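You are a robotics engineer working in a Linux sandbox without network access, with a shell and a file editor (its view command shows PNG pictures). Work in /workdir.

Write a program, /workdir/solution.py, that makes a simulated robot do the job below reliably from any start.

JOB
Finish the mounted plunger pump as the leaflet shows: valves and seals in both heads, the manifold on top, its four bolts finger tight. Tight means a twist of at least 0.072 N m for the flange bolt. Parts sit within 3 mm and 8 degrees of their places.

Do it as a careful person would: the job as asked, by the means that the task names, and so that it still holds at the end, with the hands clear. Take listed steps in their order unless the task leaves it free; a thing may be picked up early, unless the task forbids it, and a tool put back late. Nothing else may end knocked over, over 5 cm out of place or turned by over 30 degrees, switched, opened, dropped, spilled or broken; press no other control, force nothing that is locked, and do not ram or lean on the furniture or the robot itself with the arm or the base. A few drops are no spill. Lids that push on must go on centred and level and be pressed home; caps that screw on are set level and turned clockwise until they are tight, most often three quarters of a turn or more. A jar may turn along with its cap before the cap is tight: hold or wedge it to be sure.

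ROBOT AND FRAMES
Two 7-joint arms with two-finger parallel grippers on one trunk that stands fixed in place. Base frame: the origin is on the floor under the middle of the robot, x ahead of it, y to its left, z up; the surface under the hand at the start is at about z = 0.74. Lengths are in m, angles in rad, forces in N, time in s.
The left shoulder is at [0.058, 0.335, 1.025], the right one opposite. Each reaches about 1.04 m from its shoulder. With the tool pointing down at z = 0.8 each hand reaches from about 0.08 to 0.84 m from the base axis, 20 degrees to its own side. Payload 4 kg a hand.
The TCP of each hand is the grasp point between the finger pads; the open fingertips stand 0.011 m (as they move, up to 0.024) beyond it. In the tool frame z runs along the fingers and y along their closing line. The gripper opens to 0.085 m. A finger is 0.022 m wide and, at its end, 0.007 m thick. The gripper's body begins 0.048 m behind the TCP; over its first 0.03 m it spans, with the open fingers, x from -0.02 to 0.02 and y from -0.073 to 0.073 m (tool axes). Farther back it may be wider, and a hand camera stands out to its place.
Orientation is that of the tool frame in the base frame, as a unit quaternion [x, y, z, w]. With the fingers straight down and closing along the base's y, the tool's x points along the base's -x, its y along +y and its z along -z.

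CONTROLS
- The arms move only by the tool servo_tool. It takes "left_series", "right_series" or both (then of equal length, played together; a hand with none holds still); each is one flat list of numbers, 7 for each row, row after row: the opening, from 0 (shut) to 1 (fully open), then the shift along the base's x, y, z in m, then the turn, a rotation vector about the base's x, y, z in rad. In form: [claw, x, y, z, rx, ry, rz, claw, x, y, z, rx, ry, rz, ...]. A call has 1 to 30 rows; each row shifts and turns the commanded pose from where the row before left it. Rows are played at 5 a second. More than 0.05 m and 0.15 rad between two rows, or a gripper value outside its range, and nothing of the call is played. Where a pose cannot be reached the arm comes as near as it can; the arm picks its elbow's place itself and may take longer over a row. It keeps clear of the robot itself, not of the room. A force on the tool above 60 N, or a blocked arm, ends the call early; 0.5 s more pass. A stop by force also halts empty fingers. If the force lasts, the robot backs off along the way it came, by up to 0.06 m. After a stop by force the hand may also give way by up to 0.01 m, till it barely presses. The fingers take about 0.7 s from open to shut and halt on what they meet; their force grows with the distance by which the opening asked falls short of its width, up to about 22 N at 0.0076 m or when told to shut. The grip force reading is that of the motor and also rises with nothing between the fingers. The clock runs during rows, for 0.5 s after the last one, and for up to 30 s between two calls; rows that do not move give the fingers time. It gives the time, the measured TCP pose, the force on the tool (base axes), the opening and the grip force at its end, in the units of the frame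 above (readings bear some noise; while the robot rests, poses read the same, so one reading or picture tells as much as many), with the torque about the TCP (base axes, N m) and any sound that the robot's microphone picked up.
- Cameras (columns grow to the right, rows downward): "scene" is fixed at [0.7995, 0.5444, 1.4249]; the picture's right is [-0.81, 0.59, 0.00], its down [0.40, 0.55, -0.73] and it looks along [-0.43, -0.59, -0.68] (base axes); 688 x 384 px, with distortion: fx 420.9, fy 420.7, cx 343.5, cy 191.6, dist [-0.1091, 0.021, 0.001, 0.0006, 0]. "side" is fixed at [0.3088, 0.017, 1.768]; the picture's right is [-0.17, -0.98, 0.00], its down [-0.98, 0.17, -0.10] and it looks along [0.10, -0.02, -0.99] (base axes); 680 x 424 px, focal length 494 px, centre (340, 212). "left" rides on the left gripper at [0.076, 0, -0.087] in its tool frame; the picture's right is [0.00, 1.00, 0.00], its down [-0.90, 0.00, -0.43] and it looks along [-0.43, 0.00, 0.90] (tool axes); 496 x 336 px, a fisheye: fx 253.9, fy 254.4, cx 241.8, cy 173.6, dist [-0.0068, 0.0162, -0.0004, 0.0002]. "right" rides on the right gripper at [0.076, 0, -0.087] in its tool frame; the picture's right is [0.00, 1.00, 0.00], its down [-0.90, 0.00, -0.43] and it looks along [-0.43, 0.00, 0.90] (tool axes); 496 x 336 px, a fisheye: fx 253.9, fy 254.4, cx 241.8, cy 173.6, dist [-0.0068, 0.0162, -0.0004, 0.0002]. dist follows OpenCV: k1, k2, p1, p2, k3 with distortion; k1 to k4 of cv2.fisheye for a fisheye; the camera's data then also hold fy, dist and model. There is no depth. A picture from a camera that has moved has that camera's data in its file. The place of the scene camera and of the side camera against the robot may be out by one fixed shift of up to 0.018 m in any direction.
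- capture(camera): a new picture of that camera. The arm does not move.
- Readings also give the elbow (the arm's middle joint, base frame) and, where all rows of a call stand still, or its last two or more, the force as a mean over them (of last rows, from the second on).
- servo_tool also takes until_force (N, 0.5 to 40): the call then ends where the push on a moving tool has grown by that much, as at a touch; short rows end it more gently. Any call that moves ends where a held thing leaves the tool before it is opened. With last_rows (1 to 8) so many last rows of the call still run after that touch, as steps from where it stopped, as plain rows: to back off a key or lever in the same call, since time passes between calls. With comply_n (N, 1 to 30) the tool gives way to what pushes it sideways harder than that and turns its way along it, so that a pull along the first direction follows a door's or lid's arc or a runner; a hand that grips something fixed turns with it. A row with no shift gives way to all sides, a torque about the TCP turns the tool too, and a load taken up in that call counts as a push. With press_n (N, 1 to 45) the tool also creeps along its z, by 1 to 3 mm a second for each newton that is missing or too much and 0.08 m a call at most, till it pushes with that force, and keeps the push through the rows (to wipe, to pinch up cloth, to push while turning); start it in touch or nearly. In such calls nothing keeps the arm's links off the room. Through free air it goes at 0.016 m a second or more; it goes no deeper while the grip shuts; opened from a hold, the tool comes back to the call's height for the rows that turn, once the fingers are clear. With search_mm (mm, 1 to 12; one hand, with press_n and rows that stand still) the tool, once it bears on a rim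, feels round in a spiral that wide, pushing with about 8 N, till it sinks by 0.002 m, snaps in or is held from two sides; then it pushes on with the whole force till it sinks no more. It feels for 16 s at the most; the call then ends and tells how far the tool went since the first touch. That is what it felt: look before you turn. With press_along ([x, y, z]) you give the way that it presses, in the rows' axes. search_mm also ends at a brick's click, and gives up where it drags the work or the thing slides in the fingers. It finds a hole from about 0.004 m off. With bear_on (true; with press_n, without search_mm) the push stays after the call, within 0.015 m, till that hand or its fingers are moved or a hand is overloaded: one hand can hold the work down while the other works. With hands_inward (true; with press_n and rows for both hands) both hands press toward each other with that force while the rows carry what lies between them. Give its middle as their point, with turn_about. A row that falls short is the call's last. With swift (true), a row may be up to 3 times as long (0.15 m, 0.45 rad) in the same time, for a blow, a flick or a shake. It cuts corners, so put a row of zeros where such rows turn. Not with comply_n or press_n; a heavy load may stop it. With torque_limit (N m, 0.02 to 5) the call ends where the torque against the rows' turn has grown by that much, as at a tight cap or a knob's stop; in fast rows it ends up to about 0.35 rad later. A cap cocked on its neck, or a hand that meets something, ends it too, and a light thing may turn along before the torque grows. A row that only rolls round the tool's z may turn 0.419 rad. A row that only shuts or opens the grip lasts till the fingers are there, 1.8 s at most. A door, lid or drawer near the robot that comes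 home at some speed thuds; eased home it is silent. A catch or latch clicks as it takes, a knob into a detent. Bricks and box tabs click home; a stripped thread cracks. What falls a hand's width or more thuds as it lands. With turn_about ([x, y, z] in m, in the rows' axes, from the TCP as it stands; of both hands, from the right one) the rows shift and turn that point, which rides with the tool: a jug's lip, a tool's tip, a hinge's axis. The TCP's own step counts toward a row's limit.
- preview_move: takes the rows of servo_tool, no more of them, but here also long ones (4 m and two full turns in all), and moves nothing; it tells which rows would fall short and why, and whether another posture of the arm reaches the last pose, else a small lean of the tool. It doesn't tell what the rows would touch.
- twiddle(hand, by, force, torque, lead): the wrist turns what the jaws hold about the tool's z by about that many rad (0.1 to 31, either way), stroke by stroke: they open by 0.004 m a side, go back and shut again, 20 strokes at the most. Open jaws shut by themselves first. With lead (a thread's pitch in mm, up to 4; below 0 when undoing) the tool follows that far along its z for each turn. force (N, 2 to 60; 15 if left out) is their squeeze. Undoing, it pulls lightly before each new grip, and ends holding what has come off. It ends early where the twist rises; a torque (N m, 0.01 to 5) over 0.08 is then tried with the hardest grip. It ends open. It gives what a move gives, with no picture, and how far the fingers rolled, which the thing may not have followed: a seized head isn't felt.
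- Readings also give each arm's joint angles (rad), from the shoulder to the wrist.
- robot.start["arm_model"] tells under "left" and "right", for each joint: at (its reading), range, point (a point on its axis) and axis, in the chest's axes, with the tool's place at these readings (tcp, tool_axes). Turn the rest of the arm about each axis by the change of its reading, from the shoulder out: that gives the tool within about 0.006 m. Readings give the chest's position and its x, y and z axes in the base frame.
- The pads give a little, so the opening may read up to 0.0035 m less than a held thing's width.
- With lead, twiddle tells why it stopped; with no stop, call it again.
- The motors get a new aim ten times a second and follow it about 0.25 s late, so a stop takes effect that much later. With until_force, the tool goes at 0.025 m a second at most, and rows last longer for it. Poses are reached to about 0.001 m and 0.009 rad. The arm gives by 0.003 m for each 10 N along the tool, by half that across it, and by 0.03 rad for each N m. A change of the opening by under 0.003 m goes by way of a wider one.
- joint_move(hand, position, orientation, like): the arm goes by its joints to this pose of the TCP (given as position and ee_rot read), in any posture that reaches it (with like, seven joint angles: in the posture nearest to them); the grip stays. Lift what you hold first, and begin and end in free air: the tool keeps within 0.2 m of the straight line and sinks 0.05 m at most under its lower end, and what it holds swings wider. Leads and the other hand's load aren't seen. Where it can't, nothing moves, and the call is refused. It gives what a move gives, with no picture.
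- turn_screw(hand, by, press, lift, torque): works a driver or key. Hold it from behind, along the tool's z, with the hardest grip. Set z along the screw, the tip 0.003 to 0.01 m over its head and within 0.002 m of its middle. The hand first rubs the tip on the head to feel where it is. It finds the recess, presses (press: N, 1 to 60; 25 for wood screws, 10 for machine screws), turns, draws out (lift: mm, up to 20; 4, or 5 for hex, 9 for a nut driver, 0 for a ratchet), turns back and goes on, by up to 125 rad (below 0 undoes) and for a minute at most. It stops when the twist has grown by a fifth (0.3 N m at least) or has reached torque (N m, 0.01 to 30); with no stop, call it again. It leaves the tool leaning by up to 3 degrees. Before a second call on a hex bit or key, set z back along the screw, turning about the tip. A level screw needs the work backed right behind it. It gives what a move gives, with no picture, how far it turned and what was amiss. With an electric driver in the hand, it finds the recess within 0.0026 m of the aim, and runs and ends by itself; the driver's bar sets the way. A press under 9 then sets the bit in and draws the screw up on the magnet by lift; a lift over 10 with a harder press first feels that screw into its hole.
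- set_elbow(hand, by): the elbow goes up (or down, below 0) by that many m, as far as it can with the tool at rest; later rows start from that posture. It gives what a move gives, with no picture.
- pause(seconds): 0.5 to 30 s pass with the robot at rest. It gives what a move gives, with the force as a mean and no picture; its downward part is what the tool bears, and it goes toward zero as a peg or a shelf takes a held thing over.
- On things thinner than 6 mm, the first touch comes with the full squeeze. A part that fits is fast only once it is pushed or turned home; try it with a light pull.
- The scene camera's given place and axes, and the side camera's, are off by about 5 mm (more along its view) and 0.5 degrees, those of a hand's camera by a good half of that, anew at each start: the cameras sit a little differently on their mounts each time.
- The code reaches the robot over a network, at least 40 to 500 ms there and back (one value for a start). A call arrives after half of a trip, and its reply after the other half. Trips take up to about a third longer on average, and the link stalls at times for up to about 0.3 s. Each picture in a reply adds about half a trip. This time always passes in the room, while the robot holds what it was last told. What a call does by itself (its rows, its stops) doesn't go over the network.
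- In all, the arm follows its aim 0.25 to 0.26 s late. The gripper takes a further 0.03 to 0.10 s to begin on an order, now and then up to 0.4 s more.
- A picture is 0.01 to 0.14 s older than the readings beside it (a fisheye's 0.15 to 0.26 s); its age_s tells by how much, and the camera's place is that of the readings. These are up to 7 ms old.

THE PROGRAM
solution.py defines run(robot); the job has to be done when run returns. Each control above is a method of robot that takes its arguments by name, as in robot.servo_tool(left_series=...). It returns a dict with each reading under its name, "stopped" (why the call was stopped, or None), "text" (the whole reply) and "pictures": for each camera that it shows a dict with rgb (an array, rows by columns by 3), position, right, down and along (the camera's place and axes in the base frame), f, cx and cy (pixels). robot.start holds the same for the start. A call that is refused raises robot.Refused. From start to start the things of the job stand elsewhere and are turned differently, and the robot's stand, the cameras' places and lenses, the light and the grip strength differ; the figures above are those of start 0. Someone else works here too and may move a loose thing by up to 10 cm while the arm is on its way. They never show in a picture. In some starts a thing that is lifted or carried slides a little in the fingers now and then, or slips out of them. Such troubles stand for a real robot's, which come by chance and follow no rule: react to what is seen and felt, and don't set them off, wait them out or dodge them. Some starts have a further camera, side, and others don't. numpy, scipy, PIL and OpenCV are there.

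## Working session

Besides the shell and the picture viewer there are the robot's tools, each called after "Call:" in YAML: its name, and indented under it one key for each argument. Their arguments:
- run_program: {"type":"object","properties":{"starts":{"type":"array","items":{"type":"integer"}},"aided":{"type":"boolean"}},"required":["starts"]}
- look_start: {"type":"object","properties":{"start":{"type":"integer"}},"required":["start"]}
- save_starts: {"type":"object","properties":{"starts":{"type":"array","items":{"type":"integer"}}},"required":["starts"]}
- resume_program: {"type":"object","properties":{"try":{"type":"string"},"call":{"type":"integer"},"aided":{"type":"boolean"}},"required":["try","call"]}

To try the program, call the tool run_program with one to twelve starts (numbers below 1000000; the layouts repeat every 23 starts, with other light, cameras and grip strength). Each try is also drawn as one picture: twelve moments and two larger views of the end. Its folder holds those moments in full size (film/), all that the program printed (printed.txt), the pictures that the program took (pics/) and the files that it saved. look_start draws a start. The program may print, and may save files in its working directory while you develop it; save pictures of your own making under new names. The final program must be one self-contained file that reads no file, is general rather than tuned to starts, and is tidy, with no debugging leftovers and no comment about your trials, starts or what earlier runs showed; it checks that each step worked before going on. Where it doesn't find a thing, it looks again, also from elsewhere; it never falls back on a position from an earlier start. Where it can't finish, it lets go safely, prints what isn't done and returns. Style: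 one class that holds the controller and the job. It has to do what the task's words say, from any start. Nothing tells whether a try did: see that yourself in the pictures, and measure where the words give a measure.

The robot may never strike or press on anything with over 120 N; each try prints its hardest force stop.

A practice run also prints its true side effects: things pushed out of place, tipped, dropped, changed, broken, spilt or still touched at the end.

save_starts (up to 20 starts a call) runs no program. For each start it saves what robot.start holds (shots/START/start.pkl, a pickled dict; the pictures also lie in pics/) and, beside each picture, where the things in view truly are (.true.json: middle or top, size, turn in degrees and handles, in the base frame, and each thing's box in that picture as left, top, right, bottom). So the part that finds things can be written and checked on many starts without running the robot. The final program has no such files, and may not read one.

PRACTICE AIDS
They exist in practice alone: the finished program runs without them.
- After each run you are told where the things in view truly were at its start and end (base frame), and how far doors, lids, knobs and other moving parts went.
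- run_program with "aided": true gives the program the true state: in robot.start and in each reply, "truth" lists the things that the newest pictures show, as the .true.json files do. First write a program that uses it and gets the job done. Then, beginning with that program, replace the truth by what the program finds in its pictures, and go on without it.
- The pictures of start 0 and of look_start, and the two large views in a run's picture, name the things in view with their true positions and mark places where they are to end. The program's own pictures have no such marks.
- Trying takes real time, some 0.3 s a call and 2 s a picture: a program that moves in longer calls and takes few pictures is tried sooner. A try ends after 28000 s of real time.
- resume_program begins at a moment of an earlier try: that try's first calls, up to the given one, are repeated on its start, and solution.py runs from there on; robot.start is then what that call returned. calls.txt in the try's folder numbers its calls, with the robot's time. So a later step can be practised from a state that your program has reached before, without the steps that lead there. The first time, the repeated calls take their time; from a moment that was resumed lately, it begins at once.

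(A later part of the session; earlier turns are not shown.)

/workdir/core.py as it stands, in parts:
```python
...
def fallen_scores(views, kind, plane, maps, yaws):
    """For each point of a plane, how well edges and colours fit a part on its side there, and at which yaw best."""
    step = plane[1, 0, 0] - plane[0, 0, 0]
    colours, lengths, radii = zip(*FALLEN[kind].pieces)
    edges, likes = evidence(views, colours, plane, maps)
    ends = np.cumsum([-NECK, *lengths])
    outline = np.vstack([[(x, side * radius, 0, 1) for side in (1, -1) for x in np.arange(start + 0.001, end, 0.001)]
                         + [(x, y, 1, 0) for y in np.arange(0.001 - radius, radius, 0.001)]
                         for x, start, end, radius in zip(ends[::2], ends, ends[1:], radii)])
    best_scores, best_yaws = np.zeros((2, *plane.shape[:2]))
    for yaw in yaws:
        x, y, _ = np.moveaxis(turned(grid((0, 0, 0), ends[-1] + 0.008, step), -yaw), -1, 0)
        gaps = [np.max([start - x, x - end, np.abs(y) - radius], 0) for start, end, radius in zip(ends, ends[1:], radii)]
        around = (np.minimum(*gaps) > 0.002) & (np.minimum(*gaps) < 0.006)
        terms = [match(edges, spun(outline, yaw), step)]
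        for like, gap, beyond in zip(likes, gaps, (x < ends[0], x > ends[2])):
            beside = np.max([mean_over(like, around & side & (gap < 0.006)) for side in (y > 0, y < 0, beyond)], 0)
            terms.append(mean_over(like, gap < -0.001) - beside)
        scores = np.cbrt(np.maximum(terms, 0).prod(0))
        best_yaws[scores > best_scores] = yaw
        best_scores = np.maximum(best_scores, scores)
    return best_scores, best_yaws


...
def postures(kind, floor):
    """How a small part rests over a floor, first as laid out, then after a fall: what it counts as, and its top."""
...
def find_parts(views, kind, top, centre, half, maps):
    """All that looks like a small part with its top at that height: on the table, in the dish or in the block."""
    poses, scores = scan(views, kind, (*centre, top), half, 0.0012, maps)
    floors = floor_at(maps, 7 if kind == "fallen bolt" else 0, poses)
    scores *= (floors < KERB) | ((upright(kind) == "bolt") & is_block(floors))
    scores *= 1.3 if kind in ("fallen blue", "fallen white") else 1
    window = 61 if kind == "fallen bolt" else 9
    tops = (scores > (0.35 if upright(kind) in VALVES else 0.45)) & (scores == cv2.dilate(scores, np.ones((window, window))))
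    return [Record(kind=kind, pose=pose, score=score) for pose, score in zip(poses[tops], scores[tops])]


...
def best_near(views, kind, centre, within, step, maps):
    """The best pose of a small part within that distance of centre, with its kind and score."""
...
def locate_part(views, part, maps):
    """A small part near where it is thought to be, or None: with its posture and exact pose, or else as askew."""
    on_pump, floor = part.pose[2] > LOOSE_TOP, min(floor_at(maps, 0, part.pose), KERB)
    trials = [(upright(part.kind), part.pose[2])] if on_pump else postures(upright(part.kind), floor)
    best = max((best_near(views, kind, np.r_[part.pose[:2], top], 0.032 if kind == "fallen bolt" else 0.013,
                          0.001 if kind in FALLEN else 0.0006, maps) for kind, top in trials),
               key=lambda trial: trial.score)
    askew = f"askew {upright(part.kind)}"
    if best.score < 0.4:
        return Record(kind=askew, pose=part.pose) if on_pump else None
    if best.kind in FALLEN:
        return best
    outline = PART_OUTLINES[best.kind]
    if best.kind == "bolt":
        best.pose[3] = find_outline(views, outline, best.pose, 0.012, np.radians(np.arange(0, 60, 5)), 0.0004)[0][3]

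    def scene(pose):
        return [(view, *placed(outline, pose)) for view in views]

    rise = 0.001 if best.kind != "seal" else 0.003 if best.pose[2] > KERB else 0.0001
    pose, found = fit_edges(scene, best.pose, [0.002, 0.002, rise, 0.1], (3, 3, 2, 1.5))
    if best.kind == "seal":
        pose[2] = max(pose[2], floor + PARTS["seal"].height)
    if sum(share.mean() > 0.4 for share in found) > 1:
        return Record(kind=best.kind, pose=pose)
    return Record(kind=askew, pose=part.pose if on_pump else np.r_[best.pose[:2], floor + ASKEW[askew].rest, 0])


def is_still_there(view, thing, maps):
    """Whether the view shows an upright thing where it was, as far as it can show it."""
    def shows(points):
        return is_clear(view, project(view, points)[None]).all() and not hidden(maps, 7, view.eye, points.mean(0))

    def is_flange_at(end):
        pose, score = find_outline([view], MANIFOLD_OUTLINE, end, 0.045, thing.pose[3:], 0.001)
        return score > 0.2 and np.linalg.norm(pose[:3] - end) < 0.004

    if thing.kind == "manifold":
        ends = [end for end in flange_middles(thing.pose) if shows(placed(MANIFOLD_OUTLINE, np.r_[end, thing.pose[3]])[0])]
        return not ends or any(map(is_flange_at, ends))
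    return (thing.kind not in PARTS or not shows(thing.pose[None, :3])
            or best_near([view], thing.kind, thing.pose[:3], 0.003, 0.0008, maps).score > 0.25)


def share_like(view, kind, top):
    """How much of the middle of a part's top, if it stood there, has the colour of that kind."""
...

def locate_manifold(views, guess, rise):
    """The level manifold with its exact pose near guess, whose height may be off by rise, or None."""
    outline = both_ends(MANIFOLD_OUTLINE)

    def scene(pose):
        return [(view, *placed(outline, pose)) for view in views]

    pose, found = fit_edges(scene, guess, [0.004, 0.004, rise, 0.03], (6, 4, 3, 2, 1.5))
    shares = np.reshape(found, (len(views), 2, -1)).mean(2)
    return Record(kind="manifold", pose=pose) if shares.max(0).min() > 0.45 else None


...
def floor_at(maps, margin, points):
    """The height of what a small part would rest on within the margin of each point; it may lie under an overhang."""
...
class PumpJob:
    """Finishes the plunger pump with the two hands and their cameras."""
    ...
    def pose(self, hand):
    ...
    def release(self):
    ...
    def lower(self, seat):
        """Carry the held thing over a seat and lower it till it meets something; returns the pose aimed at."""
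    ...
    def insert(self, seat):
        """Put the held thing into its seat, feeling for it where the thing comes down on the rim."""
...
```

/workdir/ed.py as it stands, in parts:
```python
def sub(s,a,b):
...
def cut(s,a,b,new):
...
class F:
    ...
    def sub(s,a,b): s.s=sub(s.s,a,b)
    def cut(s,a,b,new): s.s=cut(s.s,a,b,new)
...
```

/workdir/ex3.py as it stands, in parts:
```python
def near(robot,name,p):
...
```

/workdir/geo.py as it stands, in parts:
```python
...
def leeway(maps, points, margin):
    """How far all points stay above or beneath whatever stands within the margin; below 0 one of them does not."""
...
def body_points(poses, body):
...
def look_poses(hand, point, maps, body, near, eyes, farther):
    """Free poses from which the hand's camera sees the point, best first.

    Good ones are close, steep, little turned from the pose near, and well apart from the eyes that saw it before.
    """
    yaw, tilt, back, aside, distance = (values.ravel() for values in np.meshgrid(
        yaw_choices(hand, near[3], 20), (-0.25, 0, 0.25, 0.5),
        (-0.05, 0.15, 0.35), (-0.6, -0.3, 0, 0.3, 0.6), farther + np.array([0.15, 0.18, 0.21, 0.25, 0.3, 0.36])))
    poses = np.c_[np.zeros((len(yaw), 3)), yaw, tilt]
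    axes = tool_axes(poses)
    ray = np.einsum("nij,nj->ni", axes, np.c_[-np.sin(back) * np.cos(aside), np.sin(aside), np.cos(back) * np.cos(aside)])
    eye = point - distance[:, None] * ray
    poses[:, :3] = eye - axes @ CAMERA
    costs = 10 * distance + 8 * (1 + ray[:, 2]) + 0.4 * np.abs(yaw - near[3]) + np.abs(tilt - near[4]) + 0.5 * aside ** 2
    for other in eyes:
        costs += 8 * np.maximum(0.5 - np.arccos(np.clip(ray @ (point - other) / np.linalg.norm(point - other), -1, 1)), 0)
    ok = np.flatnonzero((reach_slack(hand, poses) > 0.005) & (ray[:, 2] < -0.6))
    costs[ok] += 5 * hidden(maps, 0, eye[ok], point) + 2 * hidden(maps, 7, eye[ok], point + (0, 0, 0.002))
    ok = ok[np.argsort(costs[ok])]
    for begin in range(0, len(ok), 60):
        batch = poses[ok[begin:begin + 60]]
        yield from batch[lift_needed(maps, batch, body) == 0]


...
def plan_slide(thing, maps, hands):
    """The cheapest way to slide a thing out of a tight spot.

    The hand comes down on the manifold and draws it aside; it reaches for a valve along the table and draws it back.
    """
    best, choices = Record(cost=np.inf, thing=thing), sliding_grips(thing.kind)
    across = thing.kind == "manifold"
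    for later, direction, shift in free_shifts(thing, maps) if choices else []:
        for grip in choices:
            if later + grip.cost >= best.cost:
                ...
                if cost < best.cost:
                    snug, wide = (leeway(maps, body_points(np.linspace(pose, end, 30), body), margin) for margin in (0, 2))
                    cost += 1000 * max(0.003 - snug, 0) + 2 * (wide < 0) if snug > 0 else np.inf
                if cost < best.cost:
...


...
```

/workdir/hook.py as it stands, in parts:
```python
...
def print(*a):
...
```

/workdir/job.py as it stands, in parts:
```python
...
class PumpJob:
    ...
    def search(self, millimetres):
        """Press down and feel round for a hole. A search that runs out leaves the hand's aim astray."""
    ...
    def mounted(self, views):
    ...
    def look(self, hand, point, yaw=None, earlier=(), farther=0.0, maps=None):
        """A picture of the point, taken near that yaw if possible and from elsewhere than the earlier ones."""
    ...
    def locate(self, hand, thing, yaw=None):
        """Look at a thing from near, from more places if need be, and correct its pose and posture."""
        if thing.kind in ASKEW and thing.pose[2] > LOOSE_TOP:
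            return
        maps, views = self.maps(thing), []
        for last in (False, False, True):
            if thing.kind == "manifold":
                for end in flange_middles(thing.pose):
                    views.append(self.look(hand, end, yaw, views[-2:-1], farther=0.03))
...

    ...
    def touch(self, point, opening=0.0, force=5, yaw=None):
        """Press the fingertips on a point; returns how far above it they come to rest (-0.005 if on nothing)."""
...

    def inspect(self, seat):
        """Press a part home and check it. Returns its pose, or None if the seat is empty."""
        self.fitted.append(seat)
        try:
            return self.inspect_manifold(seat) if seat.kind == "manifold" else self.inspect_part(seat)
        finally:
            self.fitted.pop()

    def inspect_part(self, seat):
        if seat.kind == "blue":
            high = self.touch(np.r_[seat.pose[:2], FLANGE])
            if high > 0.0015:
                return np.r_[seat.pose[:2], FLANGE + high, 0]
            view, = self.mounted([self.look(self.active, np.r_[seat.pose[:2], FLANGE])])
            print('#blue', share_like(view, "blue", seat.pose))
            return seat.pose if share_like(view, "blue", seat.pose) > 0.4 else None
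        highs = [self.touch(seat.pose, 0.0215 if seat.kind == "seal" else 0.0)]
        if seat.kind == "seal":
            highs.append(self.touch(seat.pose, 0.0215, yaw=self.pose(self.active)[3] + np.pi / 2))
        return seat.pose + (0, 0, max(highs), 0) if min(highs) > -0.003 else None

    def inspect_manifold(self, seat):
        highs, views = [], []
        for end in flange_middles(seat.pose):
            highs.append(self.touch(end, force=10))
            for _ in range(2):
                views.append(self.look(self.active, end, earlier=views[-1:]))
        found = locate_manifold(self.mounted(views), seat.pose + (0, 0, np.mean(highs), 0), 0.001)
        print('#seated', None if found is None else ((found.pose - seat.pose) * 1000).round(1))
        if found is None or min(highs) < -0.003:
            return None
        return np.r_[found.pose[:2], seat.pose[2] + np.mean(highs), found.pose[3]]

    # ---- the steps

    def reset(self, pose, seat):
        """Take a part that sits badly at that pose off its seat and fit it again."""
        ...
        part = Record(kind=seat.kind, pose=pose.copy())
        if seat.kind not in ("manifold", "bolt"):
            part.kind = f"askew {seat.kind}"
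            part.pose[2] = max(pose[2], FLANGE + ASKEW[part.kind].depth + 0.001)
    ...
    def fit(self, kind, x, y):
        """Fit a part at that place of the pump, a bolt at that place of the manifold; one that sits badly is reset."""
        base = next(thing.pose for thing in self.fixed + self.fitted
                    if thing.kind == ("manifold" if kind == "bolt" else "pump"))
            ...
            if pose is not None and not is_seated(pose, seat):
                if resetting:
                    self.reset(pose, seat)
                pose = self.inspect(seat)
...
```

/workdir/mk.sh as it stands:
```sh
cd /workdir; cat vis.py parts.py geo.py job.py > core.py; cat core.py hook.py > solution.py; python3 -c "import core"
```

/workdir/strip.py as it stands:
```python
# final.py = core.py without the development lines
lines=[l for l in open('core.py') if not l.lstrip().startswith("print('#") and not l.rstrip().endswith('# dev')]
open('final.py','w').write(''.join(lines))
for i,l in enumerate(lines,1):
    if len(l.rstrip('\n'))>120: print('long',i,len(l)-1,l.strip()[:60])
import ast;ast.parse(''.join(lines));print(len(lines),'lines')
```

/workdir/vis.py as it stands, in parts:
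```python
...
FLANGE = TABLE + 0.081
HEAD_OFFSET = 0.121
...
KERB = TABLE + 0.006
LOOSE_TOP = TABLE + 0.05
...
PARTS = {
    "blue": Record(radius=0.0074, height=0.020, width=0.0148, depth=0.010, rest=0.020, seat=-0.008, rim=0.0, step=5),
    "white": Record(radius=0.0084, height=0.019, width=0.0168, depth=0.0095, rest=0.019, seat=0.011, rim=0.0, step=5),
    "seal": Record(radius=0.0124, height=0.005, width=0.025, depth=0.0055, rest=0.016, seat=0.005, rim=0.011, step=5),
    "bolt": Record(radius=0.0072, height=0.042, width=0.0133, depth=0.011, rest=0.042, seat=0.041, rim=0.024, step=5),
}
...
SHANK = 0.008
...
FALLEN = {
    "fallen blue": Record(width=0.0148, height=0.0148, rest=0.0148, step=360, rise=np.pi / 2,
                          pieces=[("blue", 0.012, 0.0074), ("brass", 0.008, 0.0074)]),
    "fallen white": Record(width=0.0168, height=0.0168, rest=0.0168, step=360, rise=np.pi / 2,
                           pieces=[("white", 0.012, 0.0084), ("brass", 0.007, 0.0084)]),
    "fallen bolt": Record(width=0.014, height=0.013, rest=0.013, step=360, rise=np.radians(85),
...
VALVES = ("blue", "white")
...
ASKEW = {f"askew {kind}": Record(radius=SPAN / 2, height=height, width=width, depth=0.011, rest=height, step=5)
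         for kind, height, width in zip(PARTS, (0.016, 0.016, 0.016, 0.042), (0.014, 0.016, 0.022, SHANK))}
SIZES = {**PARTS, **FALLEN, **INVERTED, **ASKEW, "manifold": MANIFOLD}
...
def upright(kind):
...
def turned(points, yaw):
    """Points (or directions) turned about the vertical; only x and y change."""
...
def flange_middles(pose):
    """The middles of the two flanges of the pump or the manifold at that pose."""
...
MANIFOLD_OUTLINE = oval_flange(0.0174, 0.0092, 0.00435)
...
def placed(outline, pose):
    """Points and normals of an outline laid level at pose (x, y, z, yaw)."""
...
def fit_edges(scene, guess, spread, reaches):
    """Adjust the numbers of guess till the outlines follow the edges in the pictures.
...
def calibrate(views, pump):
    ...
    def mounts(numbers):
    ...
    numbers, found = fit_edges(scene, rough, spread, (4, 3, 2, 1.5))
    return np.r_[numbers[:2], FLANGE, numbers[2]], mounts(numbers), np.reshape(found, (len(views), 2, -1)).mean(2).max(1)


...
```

```bash
cd /workdir && cat > /tmp/e.py <<'EOF'
import sys; sys.path.insert(0,'/workdir')
from ed import F
with F('vis.py') as f:
    f.sub('''    return np.r_[numbers[:2], FLANGE, numbers[2]], mounts(numbers), np.reshape(found, (len(views), 2, -1)).mean(2).max(1)
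''','''    shares = np.reshape(found, (len(views), 2, -1)).mean(2).max(1)
    return np.r_[numbers[:2], FLANGE, numbers[2]], mounts(numbers), shares
''')
with F('parts.py') as f:
    f.sub('''        gaps = [np.max([start - x, x - end, np.abs(y) - radius], 0) for start, end, radius in zip(ends, ends[1:], radii)]
''','''        gaps = [np.max([start - x, x - end, np.abs(y) - radius], 0)
                for start, end, radius in zip(ends, ends[1:], radii)]
''')
    f.sub('''    window = 61 if kind == "fallen bolt" else 9
    tops = (scores > (0.35 if upright(kind) in VALVES else 0.45)) & (scores == cv2.dilate(scores, np.ones((window, window))))
''','''    window = np.ones((61, 61) if kind == "fallen bolt" else (9, 9))
    tops = (scores > (0.35 if upright(kind) in VALVES else 0.45)) & (scores == cv2.dilate(scores, window))
''')
    f.sub('''        ends = [end for end in flange_middles(thing.pose) if shows(placed(MANIFOLD_OUTLINE, np.r_[end, thing.pose[3]])[0])]
''','''        ends = [end for end in flange_middles(thing.pose)
                if shows(placed(MANIFOLD_OUTLINE, np.r_[end, thing.pose[3]])[0])]
''')
with F('geo.py') as f:
    f.sub('''    ray = np.einsum("nij,nj->ni", axes, np.c_[-np.sin(back) * np.cos(aside), np.sin(aside), np.cos(back) * np.cos(aside)])
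''','''    in_tool = np.c_[-np.sin(back) * np.cos(aside), np.sin(aside), np.cos(back) * np.cos(aside)]
    ray = np.einsum("nij,nj->ni", axes, in_tool)
''')
    f.sub('''    costs = 10 * distance + 8 * (1 + ray[:, 2]) + 0.4 * np.abs(yaw - near[3]) + np.abs(tilt - near[4]) + 0.5 * aside ** 2
    for other in eyes:
        costs += 8 * np.maximum(0.5 - np.arccos(np.clip(ray @ (point - other) / np.linalg.norm(point - other), -1, 1)), 0)
''','''    costs = 10 * distance + 8 * (1 + ray[:, 2]) + 0.5 * aside ** 2
    costs += 0.4 * np.abs(yaw - near[3]) + np.abs(tilt - near[4])
    for other in eyes:
        apart = np.arccos(np.clip(ray @ (point - other) / np.linalg.norm(point - other), -1, 1))
        costs += 8 * np.maximum(0.5 - apart, 0)
''')
    f.sub('''                    snug, wide = (leeway(maps, body_points(np.linspace(pose, end, 30), body), margin) for margin in (0, 2))
''','''                    swept = body_points(np.linspace(pose, end, 30), body)
                    snug, wide = leeway(maps, swept, 0), leeway(maps, swept, 2)
''')
EOF
python3 /tmp/e.py && sh mk.sh && python3 strip.py && cat > inj3.py <<'EOF'

_insert=PumpJob.insert
def _bad(self,seat):
    n=len(self.fitted);done=self.__dict__.setdefault('spoilt',set())
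    if n in(4,5,6) and n not in done:
        done.add(n);a=np.random.default_rng(int(abs(self.state['left_position'][0])*1e6)).uniform(0,6.28)
        off=np.r_[turned([.0035,0],a),0,0] if n<6 else np.r_[turned([.0012,0],a),0,.014*np.sign(a-3.14)]
        goal=self.lower(Record(kind=seat.kind,pose=seat.pose+off,floor=seat.floor))
        print('#drop bad',seat.kind,off.round(4),((self.pose(self.active)-goal)*1000).round(1))
        self.release();return
    return _insert(self,seat)
PumpJob.insert=_bad
STEPS=STEPS
_persist=PumpJob.persist
def _few(self,step,*a):
    if len(self.fitted)>6: raise RuntimeError('end of test')
    return _persist(self,step,*a)
PumpJob.persist=_few
ATTEMPTS=3
EOF
cat core.py inj3.py hook.py > solution.py; python3 fake.py 5 | tail -1
```

```text
1883 lines
5 532 61 35 []  ['3.14', '3.14', '3.14', '3.14']
```

Call:
run_program:
  starts: [460,465,467,469,470,478]
  aided: true

```text
start 460: the program ran to its end; ended at 947 s after 435 calls; force stops 0; side effects: none; picture: runs/027_start460/film.png
truly, at the start (base frame, m): blue suction valve middle [0.552, 0.252, 0.75], turned 137.0 degrees; white delivery valve middle [0.609, 0.136, 0.75], turned -58.0 degrees; black port seal middle [0.47, 0.291, 0.753], turned -95.0 degrees; blue suction valve middle [0.306, 0.046, 0.75], turned -126.0 degrees; white delivery valve middle [0.354, 0.091, 0.75], turned 103.0 degrees; black port seal middle [0.474, 0.336, 0.753], turned -95.0 degrees; delivery manifold middle [0.335, -0.17, 0.764], turned -95.0 degrees; flange bolt middle [0.527, -0.222, 0.761], turned 31.0 degrees; flange bolt middle [0.634, -0.094, 0.761], turned 6.0 degrees; flange bolt middle [0.655, -0.04, 0.761], turned 166.0 degrees; flange bolt middle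 [0.49, -0.155, 0.761], turned -121.0 degrees; red valve dish middle [0.433, 0.317, 0.746], turned -95.0 degrees; drilled bolt block middle [0.455, -0.25, 0.754], turned -90.0 degrees; pump leaflet middle [0.81, -0.043, 0.873], turned -91.0 degrees
truly, at the end (base frame, m): blue suction valve middle [0.525, 0.171, 0.803], turned 138.0 degrees; white delivery valve middle [0.618, -0.195, 0.75], turned -55.0 degrees; black port seal middle [0.619, -0.192, 0.757], turned -68.0 degrees; blue suction valve middle [0.525, -0.071, 0.803], turned -132.0 degrees; white delivery valve middle [0.525, 0.171, 0.822], turned 108.0 degrees; black port seal middle [0.524, -0.07, 0.823], turned -96.0 degrees; delivery manifold middle [0.335, -0.17, 0.764], turned -95.0 degrees; flange bolt middle [0.527, -0.222, 0.761], turned 31.0 degrees; flange bolt middle [0.634, -0.094, 0.761], turned 6.0 degrees; flange bolt middle [0.655, -0.04, 0.761], turned 166.0 degrees; flange bolt middle [0.49, -0.155, 0.761], turned -121.0 degrees; red valve dish middle [0.432, 0.318, 0.746], turned -95.0 degrees; drilled bolt block middle [0.455, -0.25, 0.754], turned -90.0 degrees
[  943.5] Not finished (too many attempts at one step). Still to fit: port seal, manifold, flange bolt, flange bolt, flange bolt, flange bolt. Bolts not tight: 4.

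start 465: the program ran to its end; ended at 1013 s after 457 calls; force stops 0; side effects: none; picture: runs/027_start465/film.png
truly, at the start (base frame, m): blue suction valve middle [0.408, 0.131, 0.75], turned -76.0 degrees; white delivery valve middle [0.547, 0.23, 0.75], turned -83.0 degrees; black port seal middle [0.485, 0.267, 0.753], turned -90.0 degrees; blue suction valve middle [0.415, 0.165, 0.75], turned 96.0 degrees; white delivery valve middle [0.514, 0.172, 0.75], turned 115.0 degrees; black port seal middle [0.485, 0.313, 0.753], turned -90.0 degrees; delivery manifold middle [0.299, 0.066, 0.764], turned -88.0 degrees; flange bolt middle [0.337, -0.194, 0.761], turned -11.0 degrees; flange bolt middle [0.445, -0.154, 0.761], turned 57.0 degrees; flange bolt middle [0.574, -0.197, 0.761], turned -133.0 degrees; flange bolt middle [0.308, -0.423, 0.761], turned -63.0 degrees; red valve dish middle [0.445, 0.29, 0.746], turned -90.0 degrees; pump leaflet middle [0.75, 0.118, 0.873], turned -110.0 degrees; drilled bolt block middle [0.455, -0.3, 0.754], turned -90.0 degrees
truly, at the end (base frame, m): delivery manifold middle [0.526, -0.019, 0.849], turned -90.0 degrees; flange bolt middle [0.337, -0.194, 0.761], turned -11.0 degrees; flange bolt middle [0.445, -0.154, 0.761], turned 57.0 degrees; flange bolt middle [0.574, -0.197, 0.761], turned -133.0 degrees; flange bolt middle [0.308, -0.423, 0.761], turned -63.0 degrees; drilled bolt block middle [0.455, -0.3, 0.754], turned -90.0 degrees; red valve dish middle [0.445, 0.29, 0.746], turned -90.0 degrees
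[ 1007.8] Not finished (too many attempts at one step). Still to fit: manifold, flange bolt, flange bolt, flange bolt, flange bolt. Bolts not tight: 4.

start 467: the program ran to its end; ended at 893 s after 375 calls; force stops 0; side effects: none; picture: runs/027_start467/film.png
truly, at the start (base frame, m): blue suction valve middle [0.545, 0.404, 0.75], turned -56.0 degrees; white delivery valve middle [0.514, 0.149, 0.75], turned 47.0 degrees; black port seal middle [0.595, 0.269, 0.753], turned -94.0 degrees; blue suction valve middle [0.584, 0.152, 0.75], turned -62.0 degrees; white delivery valve middle [0.521, 0.096, 0.75], turned 133.0 degrees; black port seal middle [0.598, 0.315, 0.753], turned -94.0 degrees; delivery manifold middle [0.393, 0.02, 0.764], turned -91.0 degrees; flange bolt middle [0.524, -0.116, 0.761], turned 42.0 degrees; flange bolt middle [0.471, -0.361, 0.761], turned -110.0 degrees; flange bolt middle [0.472, -0.041, 0.761], turned 123.0 degrees; flange bolt middle [0.522, -0.169, 0.761], turned -132.0 degrees; drilled bolt block middle [0.555, -0.3, 0.754], turned -90.0 degrees; red valve dish middle [0.556, 0.295, 0.746], turned -94.0 degrees; pump leaflet middle [0.771, 0.132, 0.873], turned -87.0 degrees
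truly, at the end (base frame, m): blue suction valve middle [0.625, -0.121, 0.803], turned -35.0 degrees; white delivery valve middle [0.723, -0.241, 0.75], turned 40.0 degrees; black port seal middle [0.721, -0.241, 0.757], turned -100.0 degrees; blue suction valve middle [0.625, 0.121, 0.803], turned -63.0 degrees; white delivery valve middle [0.625, 0.121, 0.822], turned 134.0 degrees; black port seal middle [0.626, -0.121, 0.823], turned 8.0 degrees; delivery manifold middle [0.393, 0.02, 0.764], turned -91.0 degrees; flange bolt middle [0.524, -0.116, 0.761], turned 42.0 degrees; flange bolt middle [0.471, -0.361, 0.761], turned -110.0 degrees; flange bolt middle [0.472, -0.041, 0.761], turned 123.0 degrees; flange bolt middle [0.522, -0.169, 0.761], turned -132.0 degrees; drilled bolt block middle [0.555, -0.3, 0.754], turned -90.0 degrees; red valve dish middle [0.556, 0.295, 0.746], turned -94.0 degrees
[  888.8] Not finished (too many attempts at one step). Still to fit: port seal, manifold, flange bolt, flange bolt, flange bolt, flange bolt. Bolts not tight: 4.

start 469: the program ran to its end; ended at 850 s after 401 calls; force stops 0; side effects: none; picture: runs/027_start469/film.png
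truly, at the start (base frame, m): blue suction valve middle [0.563, 0.335, 0.75], turned 141.0 degrees; white delivery valve middle [0.336, 0.325, 0.75], turned -168.0 degrees; black port seal middle [0.485, 0.317, 0.753], turned -90.0 degrees; blue suction valve middle [0.371, 0.085, 0.75], turned -31.0 degrees; white delivery valve middle [0.396, 0.492, 0.75], turned -109.0 degrees; black port seal middle [0.485, 0.363, 0.753], turned -90.0 degrees; delivery manifold middle [0.288, 0.11, 0.764], turned -91.0 degrees; flange bolt middle [0.408, -0.045, 0.761], turned 49.0 degrees; flange bolt middle [0.552, -0.233, 0.761], turned 37.0 degrees; flange bolt middle [0.356, -0.174, 0.761], turned -62.0 degrees; flange bolt middle [0.527, -0.315, 0.761], turned 110.0 degrees; red valve dish middle [0.445, 0.34, 0.746], turned -90.0 degrees; drilled bolt block middle [0.455, -0.25, 0.754], turned -90.0 degrees
truly, at the end (base frame, m): blue suction valve middle [0.525, -0.071, 0.803], turned 144.0 degrees; black port seal middle [0.489, -0.019, 0.76], turned -14.0 degrees; blue suction valve middle [0.525, 0.171, 0.803], turned -21.0 degrees; white delivery valve middle [0.525, 0.171, 0.822], turned -111.0 degrees; black port seal middle [0.524, 0.171, 0.829], turned -112.0 degrees; delivery manifold middle [0.525, 0.031, 0.848], turned -90.0 degrees; flange bolt middle [0.408, -0.045, 0.761], turned 49.0 degrees; flange bolt middle [0.552, -0.233, 0.761], turned 37.0 degrees; flange bolt middle [0.356, -0.174, 0.761], turned -62.0 degrees; flange bolt middle [0.527, -0.315, 0.761], turned 110.0 degrees; red valve dish middle [0.445, 0.34, 0.746], turned -90.0 degrees; drilled bolt block middle [0.455, -0.25, 0.754], turned -90.0 degrees
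[  845.0] Not finished (too many attempts at one step). Still to fit: manifold, flange bolt, flange bolt, flange bolt, flange bolt. Bolts not tight: 4.

start 470: the program ran to its end; ended at 634 s after 287 calls; force stops 0; side effects: none; picture: runs/027_start470/film.png
truly, at the start (base frame, m): blue suction valve middle [0.319, 0.158, 0.75], turned -133.0 degrees; white delivery valve middle [0.325, 0.011, 0.75], turned -147.0 degrees; black port seal middle [0.55, 0.229, 0.753], turned -68.0 degrees; blue suction valve middle [0.506, 0.201, 0.754], turned -32.0 degrees; white delivery valve middle [0.673, 0.111, 0.75], turned -60.0 degrees; black port seal middle [0.533, 0.272, 0.753], turned -68.0 degrees; delivery manifold middle [0.423, -0.092, 0.764], turned -99.0 degrees; flange bolt middle [0.39, -0.341, 0.761], turned -118.0 degrees; flange bolt middle [0.322, -0.236, 0.761], turned -110.0 degrees; flange bolt middle [0.566, -0.264, 0.761], turned 19.0 degrees; flange bolt middle [0.43, -0.322, 0.761], turned -164.0 degrees; red valve dish middle [0.505, 0.236, 0.746], turned -68.0 degrees; drilled bolt block middle [0.505, -0.35, 0.754], turned -90.0 degrees
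truly, at the end (base frame, m): blue suction valve middle [0.575, -0.171, 0.803], turned -131.0 degrees; white delivery valve middle [0.451, -0.501, 0.75], turned -145.0 degrees; black port seal middle [0.454, -0.501, 0.757], turned 52.0 degrees; white delivery valve middle [0.575, 0.071, 0.822], turned -60.0 degrees; black port seal middle [0.533, 0.272, 0.753], turned -69.0 degrees; delivery manifold middle [0.423, -0.092, 0.764], turned -99.0 degrees; flange bolt middle [0.39, -0.341, 0.761], turned -118.0 degrees; flange bolt middle [0.322, -0.236, 0.761], turned -110.0 degrees; flange bolt middle [0.566, -0.264, 0.761], turned 19.0 degrees; flange bolt middle [0.43, -0.322, 0.761], turned -164.0 degrees; drilled bolt block middle [0.505, -0.35, 0.754], turned -90.0 degrees; red valve dish middle [0.504, 0.236, 0.746], turned -69.0 degrees
[  630.6] Not finished (too many attempts at one step). Still to fit: port seal, port seal, manifold, flange bolt, flange bolt, flange bolt, flange bolt. Bolts not tight: 4.

start 478: the program ran to its end; ended at 990 s after 386 calls; force stops 0; side effects: none; picture: runs/027_start478/film.png
truly, at the start (base frame, m): blue suction valve middle [0.366, 0.229, 0.75], turned -160.0 degrees; white delivery valve middle [0.494, 0.116, 0.75], turned -32.0 degrees; black port seal middle [0.517, 0.222, 0.753], turned -110.0 degrees; blue suction valve middle [0.626, 0.191, 0.75], turned -71.0 degrees; white delivery valve middle [0.758, 0.299, 0.75], turned 157.0 degrees; black port seal middle [0.533, 0.265, 0.753], turned -110.0 degrees; delivery manifold middle [0.408, -0.117, 0.764], turned -87.0 degrees; flange bolt middle [0.656, -0.25, 0.761], turned 31.0 degrees; flange bolt middle [0.529, -0.175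, 0.761], turned 77.0 degrees; flange bolt middle [0.488, -0.477, 0.761], turned -123.0 degrees; flange bolt middle [0.619, -0.225, 0.761], turned 151.0 degrees; red valve dish middle [0.488, 0.257, 0.746], turned -110.0 degrees; drilled bolt block middle [0.555, -0.35, 0.754], turned -90.0 degrees; pump leaflet middle [0.857, -0.021, 0.873], turned -78.0 degrees
truly, at the end (base frame, m): blue suction valve middle [0.625, -0.17, 0.803], turned -149.0 degrees; white delivery valve middle [0.721, -0.352, 0.75], turned -34.0 degrees; black port seal middle [0.719, -0.353, 0.757], turned 43.0 degrees; blue suction valve middle [0.625, 0.071, 0.803], turned -69.0 degrees; white delivery valve middle [0.625, 0.071, 0.822], turned 161.0 degrees; black port seal middle [0.625, -0.17, 0.823], turned -133.0 degrees; delivery manifold middle [0.408, -0.117, 0.764], turned -87.0 degrees; flange bolt middle [0.656, -0.25, 0.761], turned 31.0 degrees; flange bolt middle [0.529, -0.175, 0.761], turned 77.0 degrees; flange bolt middle [0.488, -0.477, 0.761], turned -123.0 degrees; flange bolt middle [0.619, -0.225, 0.761], turned 151.0 degrees; drilled bolt block middle [0.555, -0.35, 0.754], turned -90.0 degrees; red valve dish middle [0.488, 0.258, 0.746], turned -110.0 degrees
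[  985.6] Not finished (too many attempts at one step). Still to fit: port seal, manifold, flange bolt, flange bolt, flange bolt, flange bolt. Bolts not tight: 4.
```

```bash
cd /workdir && for s in 460 465 467 469 470 478; do echo "== $s"; sed -n '/#drop bad/,$p' runs/027_start$s/out.txt | grep -E "#drop|#touch|#at pick|Trouble|Trying|#seated|#insert|#search" | head -34 | sed -E 's/ +/ /g; s/^\[ ?([0-9]+)\.[0-9]\]/\1/; s/#//' | cut -c1-75 | tr '\n' ';' | sed 's/[0-9]* touch/t/g'; echo; done; python3 lv.py 027_start460 255 330 seal | cut -c1-250
```

```text
== 460
238 drop bad seal [0.0029 0.002 0. 0. ] [ 1.4 -0.3 8.6 1. 0.3];t 7.4;t -4.9;249 Trouble: the port seal is not in its seat.;t 9.3;t 5.2;t 4.0;t 4.9;411 Trying again: the port seal sits badly.;420 at pick [0.1 1.1 0.8 1.4 2. ] 0.0229;442 Trouble: the port seal cannot be reached.;t -5.0;t -4.9;619 at pick [-0.9 0.9 -0.7 0.3 -4.8] 0.025;626 insert [-0.8 0.3 -0.3 3. -0.4];t -0.1;t -0.3;t -5.0;t -4.9;650 Trouble: no port seal is to be seen.;t -4.7;t -4.3;808 Trouble: no port seal is to be seen.;t -3.9;t -4.5;943 Trouble: no port seal is to be seen.;
== 465
338 drop bad seal [0.0032 0.0014 0. 0. ] [ 0.5 -1.5 8.7 0.3 -3.6];t 3.1;t 1.1;t 0.3;t 6.5;362 Trying again: the port seal sits badly.;380 at pick [-1. -0.9 0.5 -2. -0.8] 0.0248;402 at pick [ 0.4 -0.4 -0.7 -2.8 -1. ] 0.0245;407 insert [-0. 0.5 6.8 2.5 -2.7];411 search [-0.5 -0.3 -1.1 2.5 -2.7] ): it sank and bears again, or is held;t -0.2;t -0.1;446 at pick [ 0.2 0.5 0.8 -2.1 -5. ] 0.0244;451 drop bad seal [0.0033 0.0011 0. 0. ] [-0.2 -0.9 8.2 -1.3 0.5];t 6.7;t -4.1;464 Trouble: the port seal is not in its seat.;t 7.5;t -2.6;t -1.9;t -1.0;651 at pick [ 1.7 -0.8 0.9 0.9 -1.4] 0.0149;658 drop bad manifold [ 0.0012 -0. 0. 0.014 ] [-0. -1.6 6.3 -3.7 5.7];t 4.5;t 9.2;679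 seated None;679 Trouble: the manifold is not in its seat.;t 0.8;t 8.5;858 seated None;858 Trouble: no manifold is to be seen.;t 0.5;t 8.4;1007 seated None;
== 467
272 drop bad seal [-0.0017 0.003 0. 0. ] [ 0.6 -0.5 7. -1. -6.3];t 5.6;t 0.4;t 5.8;t 0.0;303 Trying again: the port seal sits badly.;312 at pick [-2.2 0. 0.6 -0.1 2.8] 0.0218;334 at pick [ 0.2 0.8 -0.1 -2.8 -4.2] 0.0215;335 Trouble: the port seal is not between the fingers.;t -4.8;t -4.9;515 at pick [-0.5 0. 0.4 2.3 0.4] 0.025;523 insert [0. 0. 0.6 4.2 0.2];t -0.2;t -0.2;t -4.8;t -4.8;558 Trouble: no port seal is to be seen.;t -5.1;t -5.1;726 Trouble: no port seal is to be seen.;t -4.9;t -4.6;888 Trouble: no port seal is to be seen.;
== 469
240 drop bad seal [-0.0029 0.0019 0. 0. ] [ 1.5 -0.5 7.9 3.7 -8. ];t 4.0;t 6.6;t 4.2;t -2.7;261 Trying again: the port seal sits badly.;272 at pick [-1.2 -1. 3.6 -2.5 -2. ] 0.0186;274 Trouble: the askew port seal is not between the fingers.;t 6.8;t 0.5;t -0.1;t -0.3;t -4.8;t -4.4;454 at pick [ 0.3 0.7 0.8 -2.8 -0. ] 0.0254;459 drop bad seal [-0.0029 0.0019 0. 0. ] [ 2.7 0.6 8.3 -2. -3.6];t -0.1;t -0.8;490 at pick [-0.2 0. 0.7 0. -2.8] 0.0149;497 drop bad manifold [ 0.0003 0.0012 0. -0.014 ] [ 0.2 -0.9 3.4 2.9 11.3];t 0.7;t 7.8;515 seated None;515 Trouble: the manifold is not in its seat.;t 0.5;t 6.9;683 seated None;683 Trouble: no manifold is to be seen.;t 0.4;t 7.3;845 seated None;845 Trouble: no manifold is to be seen.;
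== 470
252 drop bad seal [-0.0013 -0.0033 0. 0. ] [ 0.2 -0.7 3.2 8.8 2. ];t 6.7;265 Trouble: a move ended early (stopped in row 3 (right hand): the held th;t -0.7;t 7.7;t -4.9;t 2.1;429 Trouble: the port seal is not in its seat.;t 7.1;t -0.0;t 7.4;t -0.1;599 Trying again: the port seal sits badly.;608 at pick [ 1.5 -0.5 -0.3 -1.3 1.4] 0.0236;629 at pick [-0.2 0.6 -0.8 -1.4 5.7] 0.0217;630 Trouble: the port seal is not between the fingers.;
== 478
341 drop bad seal [-0.0007 0.0034 0. 0. ] [ 0.1 1. 2. 2.6 -1.9];t 6.2;t 6.3;t 5.5;t 5.9;362 Trying again: the port seal sits badly.;372 at pick [-2.1 0.7 -0.6 7.2 4.2] 0.0225;396 at pick [-1.1 0.1 0.1 0. -4.2] 0.0214;397 Trouble: the port seal is not between the fingers.;t -5.0;t -4.9;609 at pick [-0.1 1.7 1.2 0.8 1.1] 0.0248;617 insert [-1. -0.3 0.3 -5.5 4.9];t -0.0;t 0.2;t -4.4;t -5.1;653 Trouble: no port seal is to be seen.;t -5.0;t -4.9;827 Trouble: no port seal is to be seen.;t -4.7;t -5.0;985 Trouble: no port seal is to be seen.;
135 261.2 move<overview<survey<persi l n30 [ 500.4  331.3 1025.3] [9.2 0. ] w34.6 g0 F[-0.3  0.2 -0.2] T[2. 1. 0.]  || black [474 337 753] y-95 t0
136 262.0 move<overview<survey<persi l n1 [ 500.3  331.  1025.6] [ 8.3 -0.4] w34.6 g0 F[-0.4 -0.3  0.2] T[ 1. -1. -1.]  || black [474 337 753] y-95 t0
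137 262.0 capture<overview<survey<pe l || black [474 337 753] y-95 t0
138 262.0 capture<overview<survey<pe r || black [526 -69 830] y-51 t36
139 263.7 move<overview<survey<persi l n4 [ 359.5  329.2 1025.9] [8.7 0.2] w34.6 g0 F[-0.2 -0.7 -0.7] T[ 2. -1.  1.]  || black [474 337 753] y-95 t0
140 264.5 move<overview<survey<persi l n1 [ 359.4  329.3 1026. ] [ 8.7 -0. ] w34.6 g0 F[ 0.4  0.6 -0.1] T[3. 2. 0.]  || black [474 337 753] y-95 t0
141 264.5 capture<overview<survey<pe l || black [474 337 753] y-95 t0
142 264.5 capture<overview<survey<pe r || black [526 -69 830] y-51 t36
143 267.2 move<overview<survey<persi l n6 [ 361.6  110.6 1026.5] [-0.  -0.1] w34.6 g0 F[-0.6  0.3 -0.1] T[1. 2. 2.]  || black [526 -69 830] y-51 t36
144 268.7 move<overview<survey<persi l n1 [ 360.4  109.9 1025.2] [-0.1 -0.1] w34.6 g0 F[-0.1  0.1 -0.8] T[ 1. -2.  0.]  || black [526 -69 830] y-51 t36
145 268.7 capture<overview<survey<pe l || black [526 -69 830] y-51 t36
146 268.7 capture<overview<survey<pe r || black [526 -69 830] y-51 t36
147 270.4 move<overview<survey<persi l n4 [ 501.1  110.2 1026.1] [-0.  0.] w34.6 g0 F[ 0.  -0.9 -1.1] T[-3.  3. -1.]  || black [526 -69 830] y-51 t36
148 271.2 move<overview<survey<persi l n1 [ 500.9  109.6 1025.8] [-0.1  0.3] w34.6 g0 F[ 0.1 -0.4  0.5] T[-1. -1.  3.]  || black [526 -69 830] y-51 t36
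149 271.2 capture<overview<survey<pe l || black [526 -69 830] y-51 t36
150 271.2 capture<overview<survey<pe r || black [526 -69 830] y-51 t36
151 272.9 move<overview<survey<persi l n4 [ 641.1  111.2 1025.5] [-0.  -0.2] w34.6 g0 F[-0.3 -0.7  0.5] T[-3.  1.  1.]  || black [526 -69 830] y-51 t36
152 273.6 move<overview<survey<persi l n1 [ 640.7  110.3 1025.9] [-0.1 -0. ] w34.6 g0 F[ 0.4  0.  -0.1] T[0. 0. 2.]  || black [526 -69 830] y-51 t36
153 273.6 capture<overview<survey<pe l || black [526 -69 830] y-51 t36
154 273.6 capture<overview<survey<pe r || black [526 -69 830] y-51 t36
155 276.4 move<overview<survey<persi l n6 [ 640.7  330.4 1024.7] [8.5 0.1] w34.6 g0 F[ 0.2 -0.3  0. ] T[ 1.  0. -1.]  || black [474 337 753] y-95 t0
156 278.0 move<overview<survey<persi l n1 [ 639.4  330.  1025.6] [ 8.9 -0. ] w34.6 g0 F[-0.1 -0.2  0.5] T[0. 4. 0.]  || black [474 337 753] y-95 t0
157 278.0 capture<overview<survey<pe l || black [474 337 753] y-95 t0
158 278.0 capture<overview<survey<pe r || black [526 -69 830] y-51 t36
159 281.6 move<glide<overview<survey l n14 [349.3 449.9 979.7] [51.4  0.1] w34.6 g0 F[ 0.5  1.  -0.1] T[-7. -2. -2.]  || black [474 337 753] y-95 t0
160 299.9 move<glide<travel<park<ove l n3 [349.4 449.7 979.6] [51.4 -0.4] w34.6 g0 F[-0.3  0.2  0.6] T[-1.  2.  0.]  || black [474 337 753] y-95 t0
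161 301.9 move<overview<survey<persi l n7 [ 578.5  521.2 1027.2] [29.1  0.3] w34.6 g0 F[-0.9 -0.3 -0.6] T[-1. -5. -3.]  || black [474 337 753] y-95 t0
162 302.7 move<overview<survey<persi l n1 [ 579.4  520.6 1025.9] [28.5  0. ] w34.6 g0 F[ 0.6  0.3 -0.2] T[0. 3. 0.]  || black [474 337 753] y-95 t0
163 302.7 capture<overview<survey<pe l || black [474 337 753] y-95 t0
164 302.7 capture<overview<survey<pe r || black [526 -69 830] y-51 t36
165 304.5 move<overview<survey<persi l n4 [ 450.   549.7 1025.7] [38.  -0.1] w34.6 g0 F[-0.1  0.7 -0.6] T[1. 1. 3.]  || black [474 337 753] y-95 t0
166 305.2 move<overview<survey<persi l n1 [ 450.4  549.4 1025.6] [37.9  0.1] w34.6 g0 F[-0.6 -0.4  0.4] T[-1.  0.  1.]  || black [474 337 753] y-95 t0
167 305.2 capture<overview<survey<pe l || black [474 337 753] y-95 t0
168 305.2 capture<overview<survey<pe r || black [526 -69 830] y-51 t36
169 306.8 move<overview<survey<persi l n4 [ 319.9  548.  1027.9] [48.9  0.4] w34.6 g0 F[-0.3 -0.3 -0.1] T[-1. -2.  2.]  || black [474 337 753] y-95 t0
170 307.6 move<overview<survey<persi l n1 [ 320.   548.9 1026.9] [48.9 -0.4] w34.6 g0 F[-0.2 -0.1 -0.2] T[ 0. -1.  1.]  || black [474 337 753] y-95 t0
171 307.6 capture<overview<survey<pe l || black [474 337 753] y-95 t0
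172 307.6 capture<overview<survey<pe r || black [526 -69 830] y-51 t36
173 309.3 move<glide<overview<survey l n5 [349.4 450.  978.7] [51.2  0. ] w34.6 g0 F[ 0.9 -0.2 -0.5] T[-2. -1.  1.]  || black [474 337 753] y-95 t0
```

```bash
cd /workdir && cat > /tmp/e.py <<'EOF'
import sys; sys.path.insert(0,'/workdir')
from ed import F
with F('job.py') as f:
    f.cut("    def inspect(self, seat):","    def inspect_manifold(",'''    def inspect(self, seat):
        """Press a part home and check it. Returns its pose, or None if the seat is empty."""
        checks = {"blue": self.inspect_blue, "seal": self.inspect_seal, "manifold": self.inspect_manifold}
        self.fitted.append(seat)
        try:
            return checks.get(seat.kind, self.inspect_top)(seat)
        finally:
            self.fitted.pop()

    def inspect_top(self, seat, opening=0.0):
        high = self.touch(seat.pose, opening)
        return seat.pose + (0, 0, high, 0) if high > -0.003 else None

    def inspect_blue(self, seat):
        """A blue valve lies too deep to be felt unless it sticks, so it is also looked for."""
        high = self.touch(np.r_[seat.pose[:2], FLANGE])
        if high > 0.0015:
            return np.r_[seat.pose[:2], FLANGE + high, 0]
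        view, = self.mounted([self.look(self.active, np.r_[seat.pose[:2], FLANGE])])
        print('#blue', share_like(view, "blue", seat.pose))
        return seat.pose if share_like(view, "blue", seat.pose) > 0.4 else None

    def inspect_seal(self, seat):
        """A cocked seal lies over its valve's top; the shut fingers press it level there and rub it till it drops."""
        for millimetres in (4, 6, 8):
            high = self.touch(np.r_[seat.pose[:2], FLANGE + PARTS["white"].seat])
            if high < -0.003:
                raise RuntimeError("a white delivery valve has left its seat")
            if high < 0.0015:
                return self.inspect_top(seat, 0.0215)
            self.search(millimetres)
            print('#search', self.pose(self.active)[:3] - seat.pose[:3], (self.state['stopped'] or '')[28:90])
        raise RuntimeError("a port seal is cocked on its valve")

''')
    f.sub('''        found = locate_manifold(self.mounted(views), seat.pose + (0, 0, np.mean(highs), 0), 0.001)
''','''        slope = (highs[1] - highs[0]) / (2 * HEAD_OFFSET)
        found = locate_manifold(self.mounted(views), seat.pose + (0, 0, np.mean(highs), 0), 0.001, slope)
''')
    f.sub('''        if seat.kind not in ("manifold", "bolt"):
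            part.kind''','''        if seat.kind in VALVES:
            part.kind''')
    f.sub('''                if resetting:
''','''                if resetting and kind != "seal":
''')
    f.sub('''        """Fit a part at that place of the pump, a bolt at that place of the manifold; one that sits badly is reset."""
''','''        """Fit a part at that place of the pump, a bolt at that place of the manifold.

        One that still sits badly when pressed again is reset, except for a seal, which would lift its valve out.
        """
''')
    f.sub('''        """Look at a thing from near, from more places if need be, and correct its pose and posture."""
        if thing.kind in ASKEW and thing.pose[2] > LOOSE_TOP:
''','''        """Look at a thing on the table from near, from more places if need be, and correct its pose and posture."""
        if thing.pose[2] > LOOSE_TOP:
''')
with F('parts.py') as f:
    f.sub('''    on_pump, floor = part.pose[2] > LOOSE_TOP, min(floor_at(maps, 0, part.pose), KERB)
    trials = [(upright(part.kind), part.pose[2])] if on_pump else postures(upright(part.kind), floor)
''','''    floor, trials = min(floor_at(maps, 0, part.pose), KERB), []
''')
    f.cut('''    floor, trials = min(''','''    if best.kind in FALLEN:''','''    floor = min(floor_at(maps, 0, part.pose), KERB)
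    best = max((best_near(views, kind, np.r_[part.pose[:2], top], 0.032 if kind == "fallen bolt" else 0.013,
                          0.001 if kind in FALLEN else 0.0006, maps)
                for kind, top in postures(upright(part.kind), floor)), key=lambda trial: trial.score)
    if best.score < 0.4:
        return None
''')
    f.sub('''    return Record(kind=askew, pose=part.pose if on_pump else np.r_[best.pose[:2], floor + ASKEW[askew].rest, 0])
''','''    askew = f"askew {upright(part.kind)}"
    return Record(kind=askew, pose=np.r_[best.pose[:2], floor + ASKEW[askew].rest, 0])
''')
    f.sub('''    """Whether the view shows an upright thing where it was, as far as it can show it."""''','''    """Whether the view shows a thing that stands on the table where it was, as far as it can show it."""''')
    f.sub('''    if thing.kind == "manifold":
        ends = [end''','''    if thing.pose[2] > LOOSE_TOP:
        return True
    if thing.kind == "manifold":
        ends = [end''')
    f.sub('''def locate_manifold(views, guess, rise):
    """The level manifold with its exact pose near guess, whose height may be off by rise, or None."""
''','''def locate_manifold(views, guess, rise, slope=0.0):
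    """The manifold, at that slope, with its exact pose near guess, whose height may be off by rise; or None."""
''')
    f.sub('''        return [(view, *placed(outline, pose)) for view in views]

    pose, found = fit_edges(scene, guess, [0.004''','''        points, normals = placed(outline, pose)
        points[:, 2] += slope * outline[:, 1]
        return [(view, points, normals) for view in views]

    pose, found = fit_edges(scene, guess, [0.004''')
with F('vis.py') as f:
    f.sub("(0.014, 0.016, 0.022, SHANK)","(0.014, 0.016, 0.005, SHANK)")
EOF
python3 /tmp/e.py && sh mk.sh && python3 strip.py && sed -n '/^def locate_part/,/^def share_like/p' parts.py && cat core.py inj3.py hook.py > solution.py; python3 fake.py 5 | tail -1
```

```text
1902 lines
def locate_part(views, part, maps):
    """A small part near where it is thought to be, or None: with its posture and exact pose, or else as askew."""
    floor = min(floor_at(maps, 0, part.pose), KERB)
    best = max((best_near(views, kind, np.r_[part.pose[:2], top], 0.032 if kind == "fallen bolt" else 0.013,
                          0.001 if kind in FALLEN else 0.0006, maps)
                for kind, top in postures(upright(part.kind), floor)), key=lambda trial: trial.score)
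    if best.score < 0.4:
        return None
    if best.kind in FALLEN:
        return best
    outline = PART_OUTLINES[best.kind]
    if best.kind == "bolt":
        best.pose[3] = find_outline(views, outline, best.pose, 0.012, np.radians(np.arange(0, 60, 5)), 0.0004)[0][3]

    def scene(pose):
        return [(view, *placed(outline, pose)) for view in views]

    rise = 0.001 if best.kind != "seal" else 0.003 if best.pose[2] > KERB else 0.0001
    pose, found = fit_edges(scene, best.pose, [0.002, 0.002, rise, 0.1], (3, 3, 2, 1.5))
    if best.kind == "seal":
        pose[2] = max(pose[2], floor + PARTS["seal"].height)
    if sum(share.mean() > 0.4 for share in found) > 1:
        return Record(kind=best.kind, pose=pose)
    askew = f"askew {upright(part.kind)}"
    return Record(kind=askew, pose=np.r_[best.pose[:2], floor + ASKEW[askew].rest, 0])


def is_still_there(view, thing, maps):
    """Whether the view shows a thing that stands on the table where it was, as far as it can show it."""
    def shows(points):
        return is_clear(view, project(view, points)[None]).all() and not hidden(maps, 7, view.eye, points.mean(0))

    def is_flange_at(end):
        pose, score = find_outline([view], MANIFOLD_OUTLINE, end, 0.045, thing.pose[3:], 0.001)
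        return score > 0.2 and np.linalg.norm(pose[:3] - end) < 0.004

    if thing.pose[2] > LOOSE_TOP:
        return True
    if thing.kind == "manifold":
        ends = [end for end in flange_middles(thing.pose)
                if shows(placed(MANIFOLD_OUTLINE, np.r_[end, thing.pose[3]])[0])]
        return not ends or any(map(is_flange_at, ends))
    return (thing.kind not in PARTS or not shows(thing.pose[None, :3])
            or best_near([view], thing.kind, thing.pose[:3], 0.003, 0.0008, maps).score > 0.25)


def share_like(view, kind, top):
5 530 61 28 []  ['3.14', '3.14', '3.14', '3.14']
```

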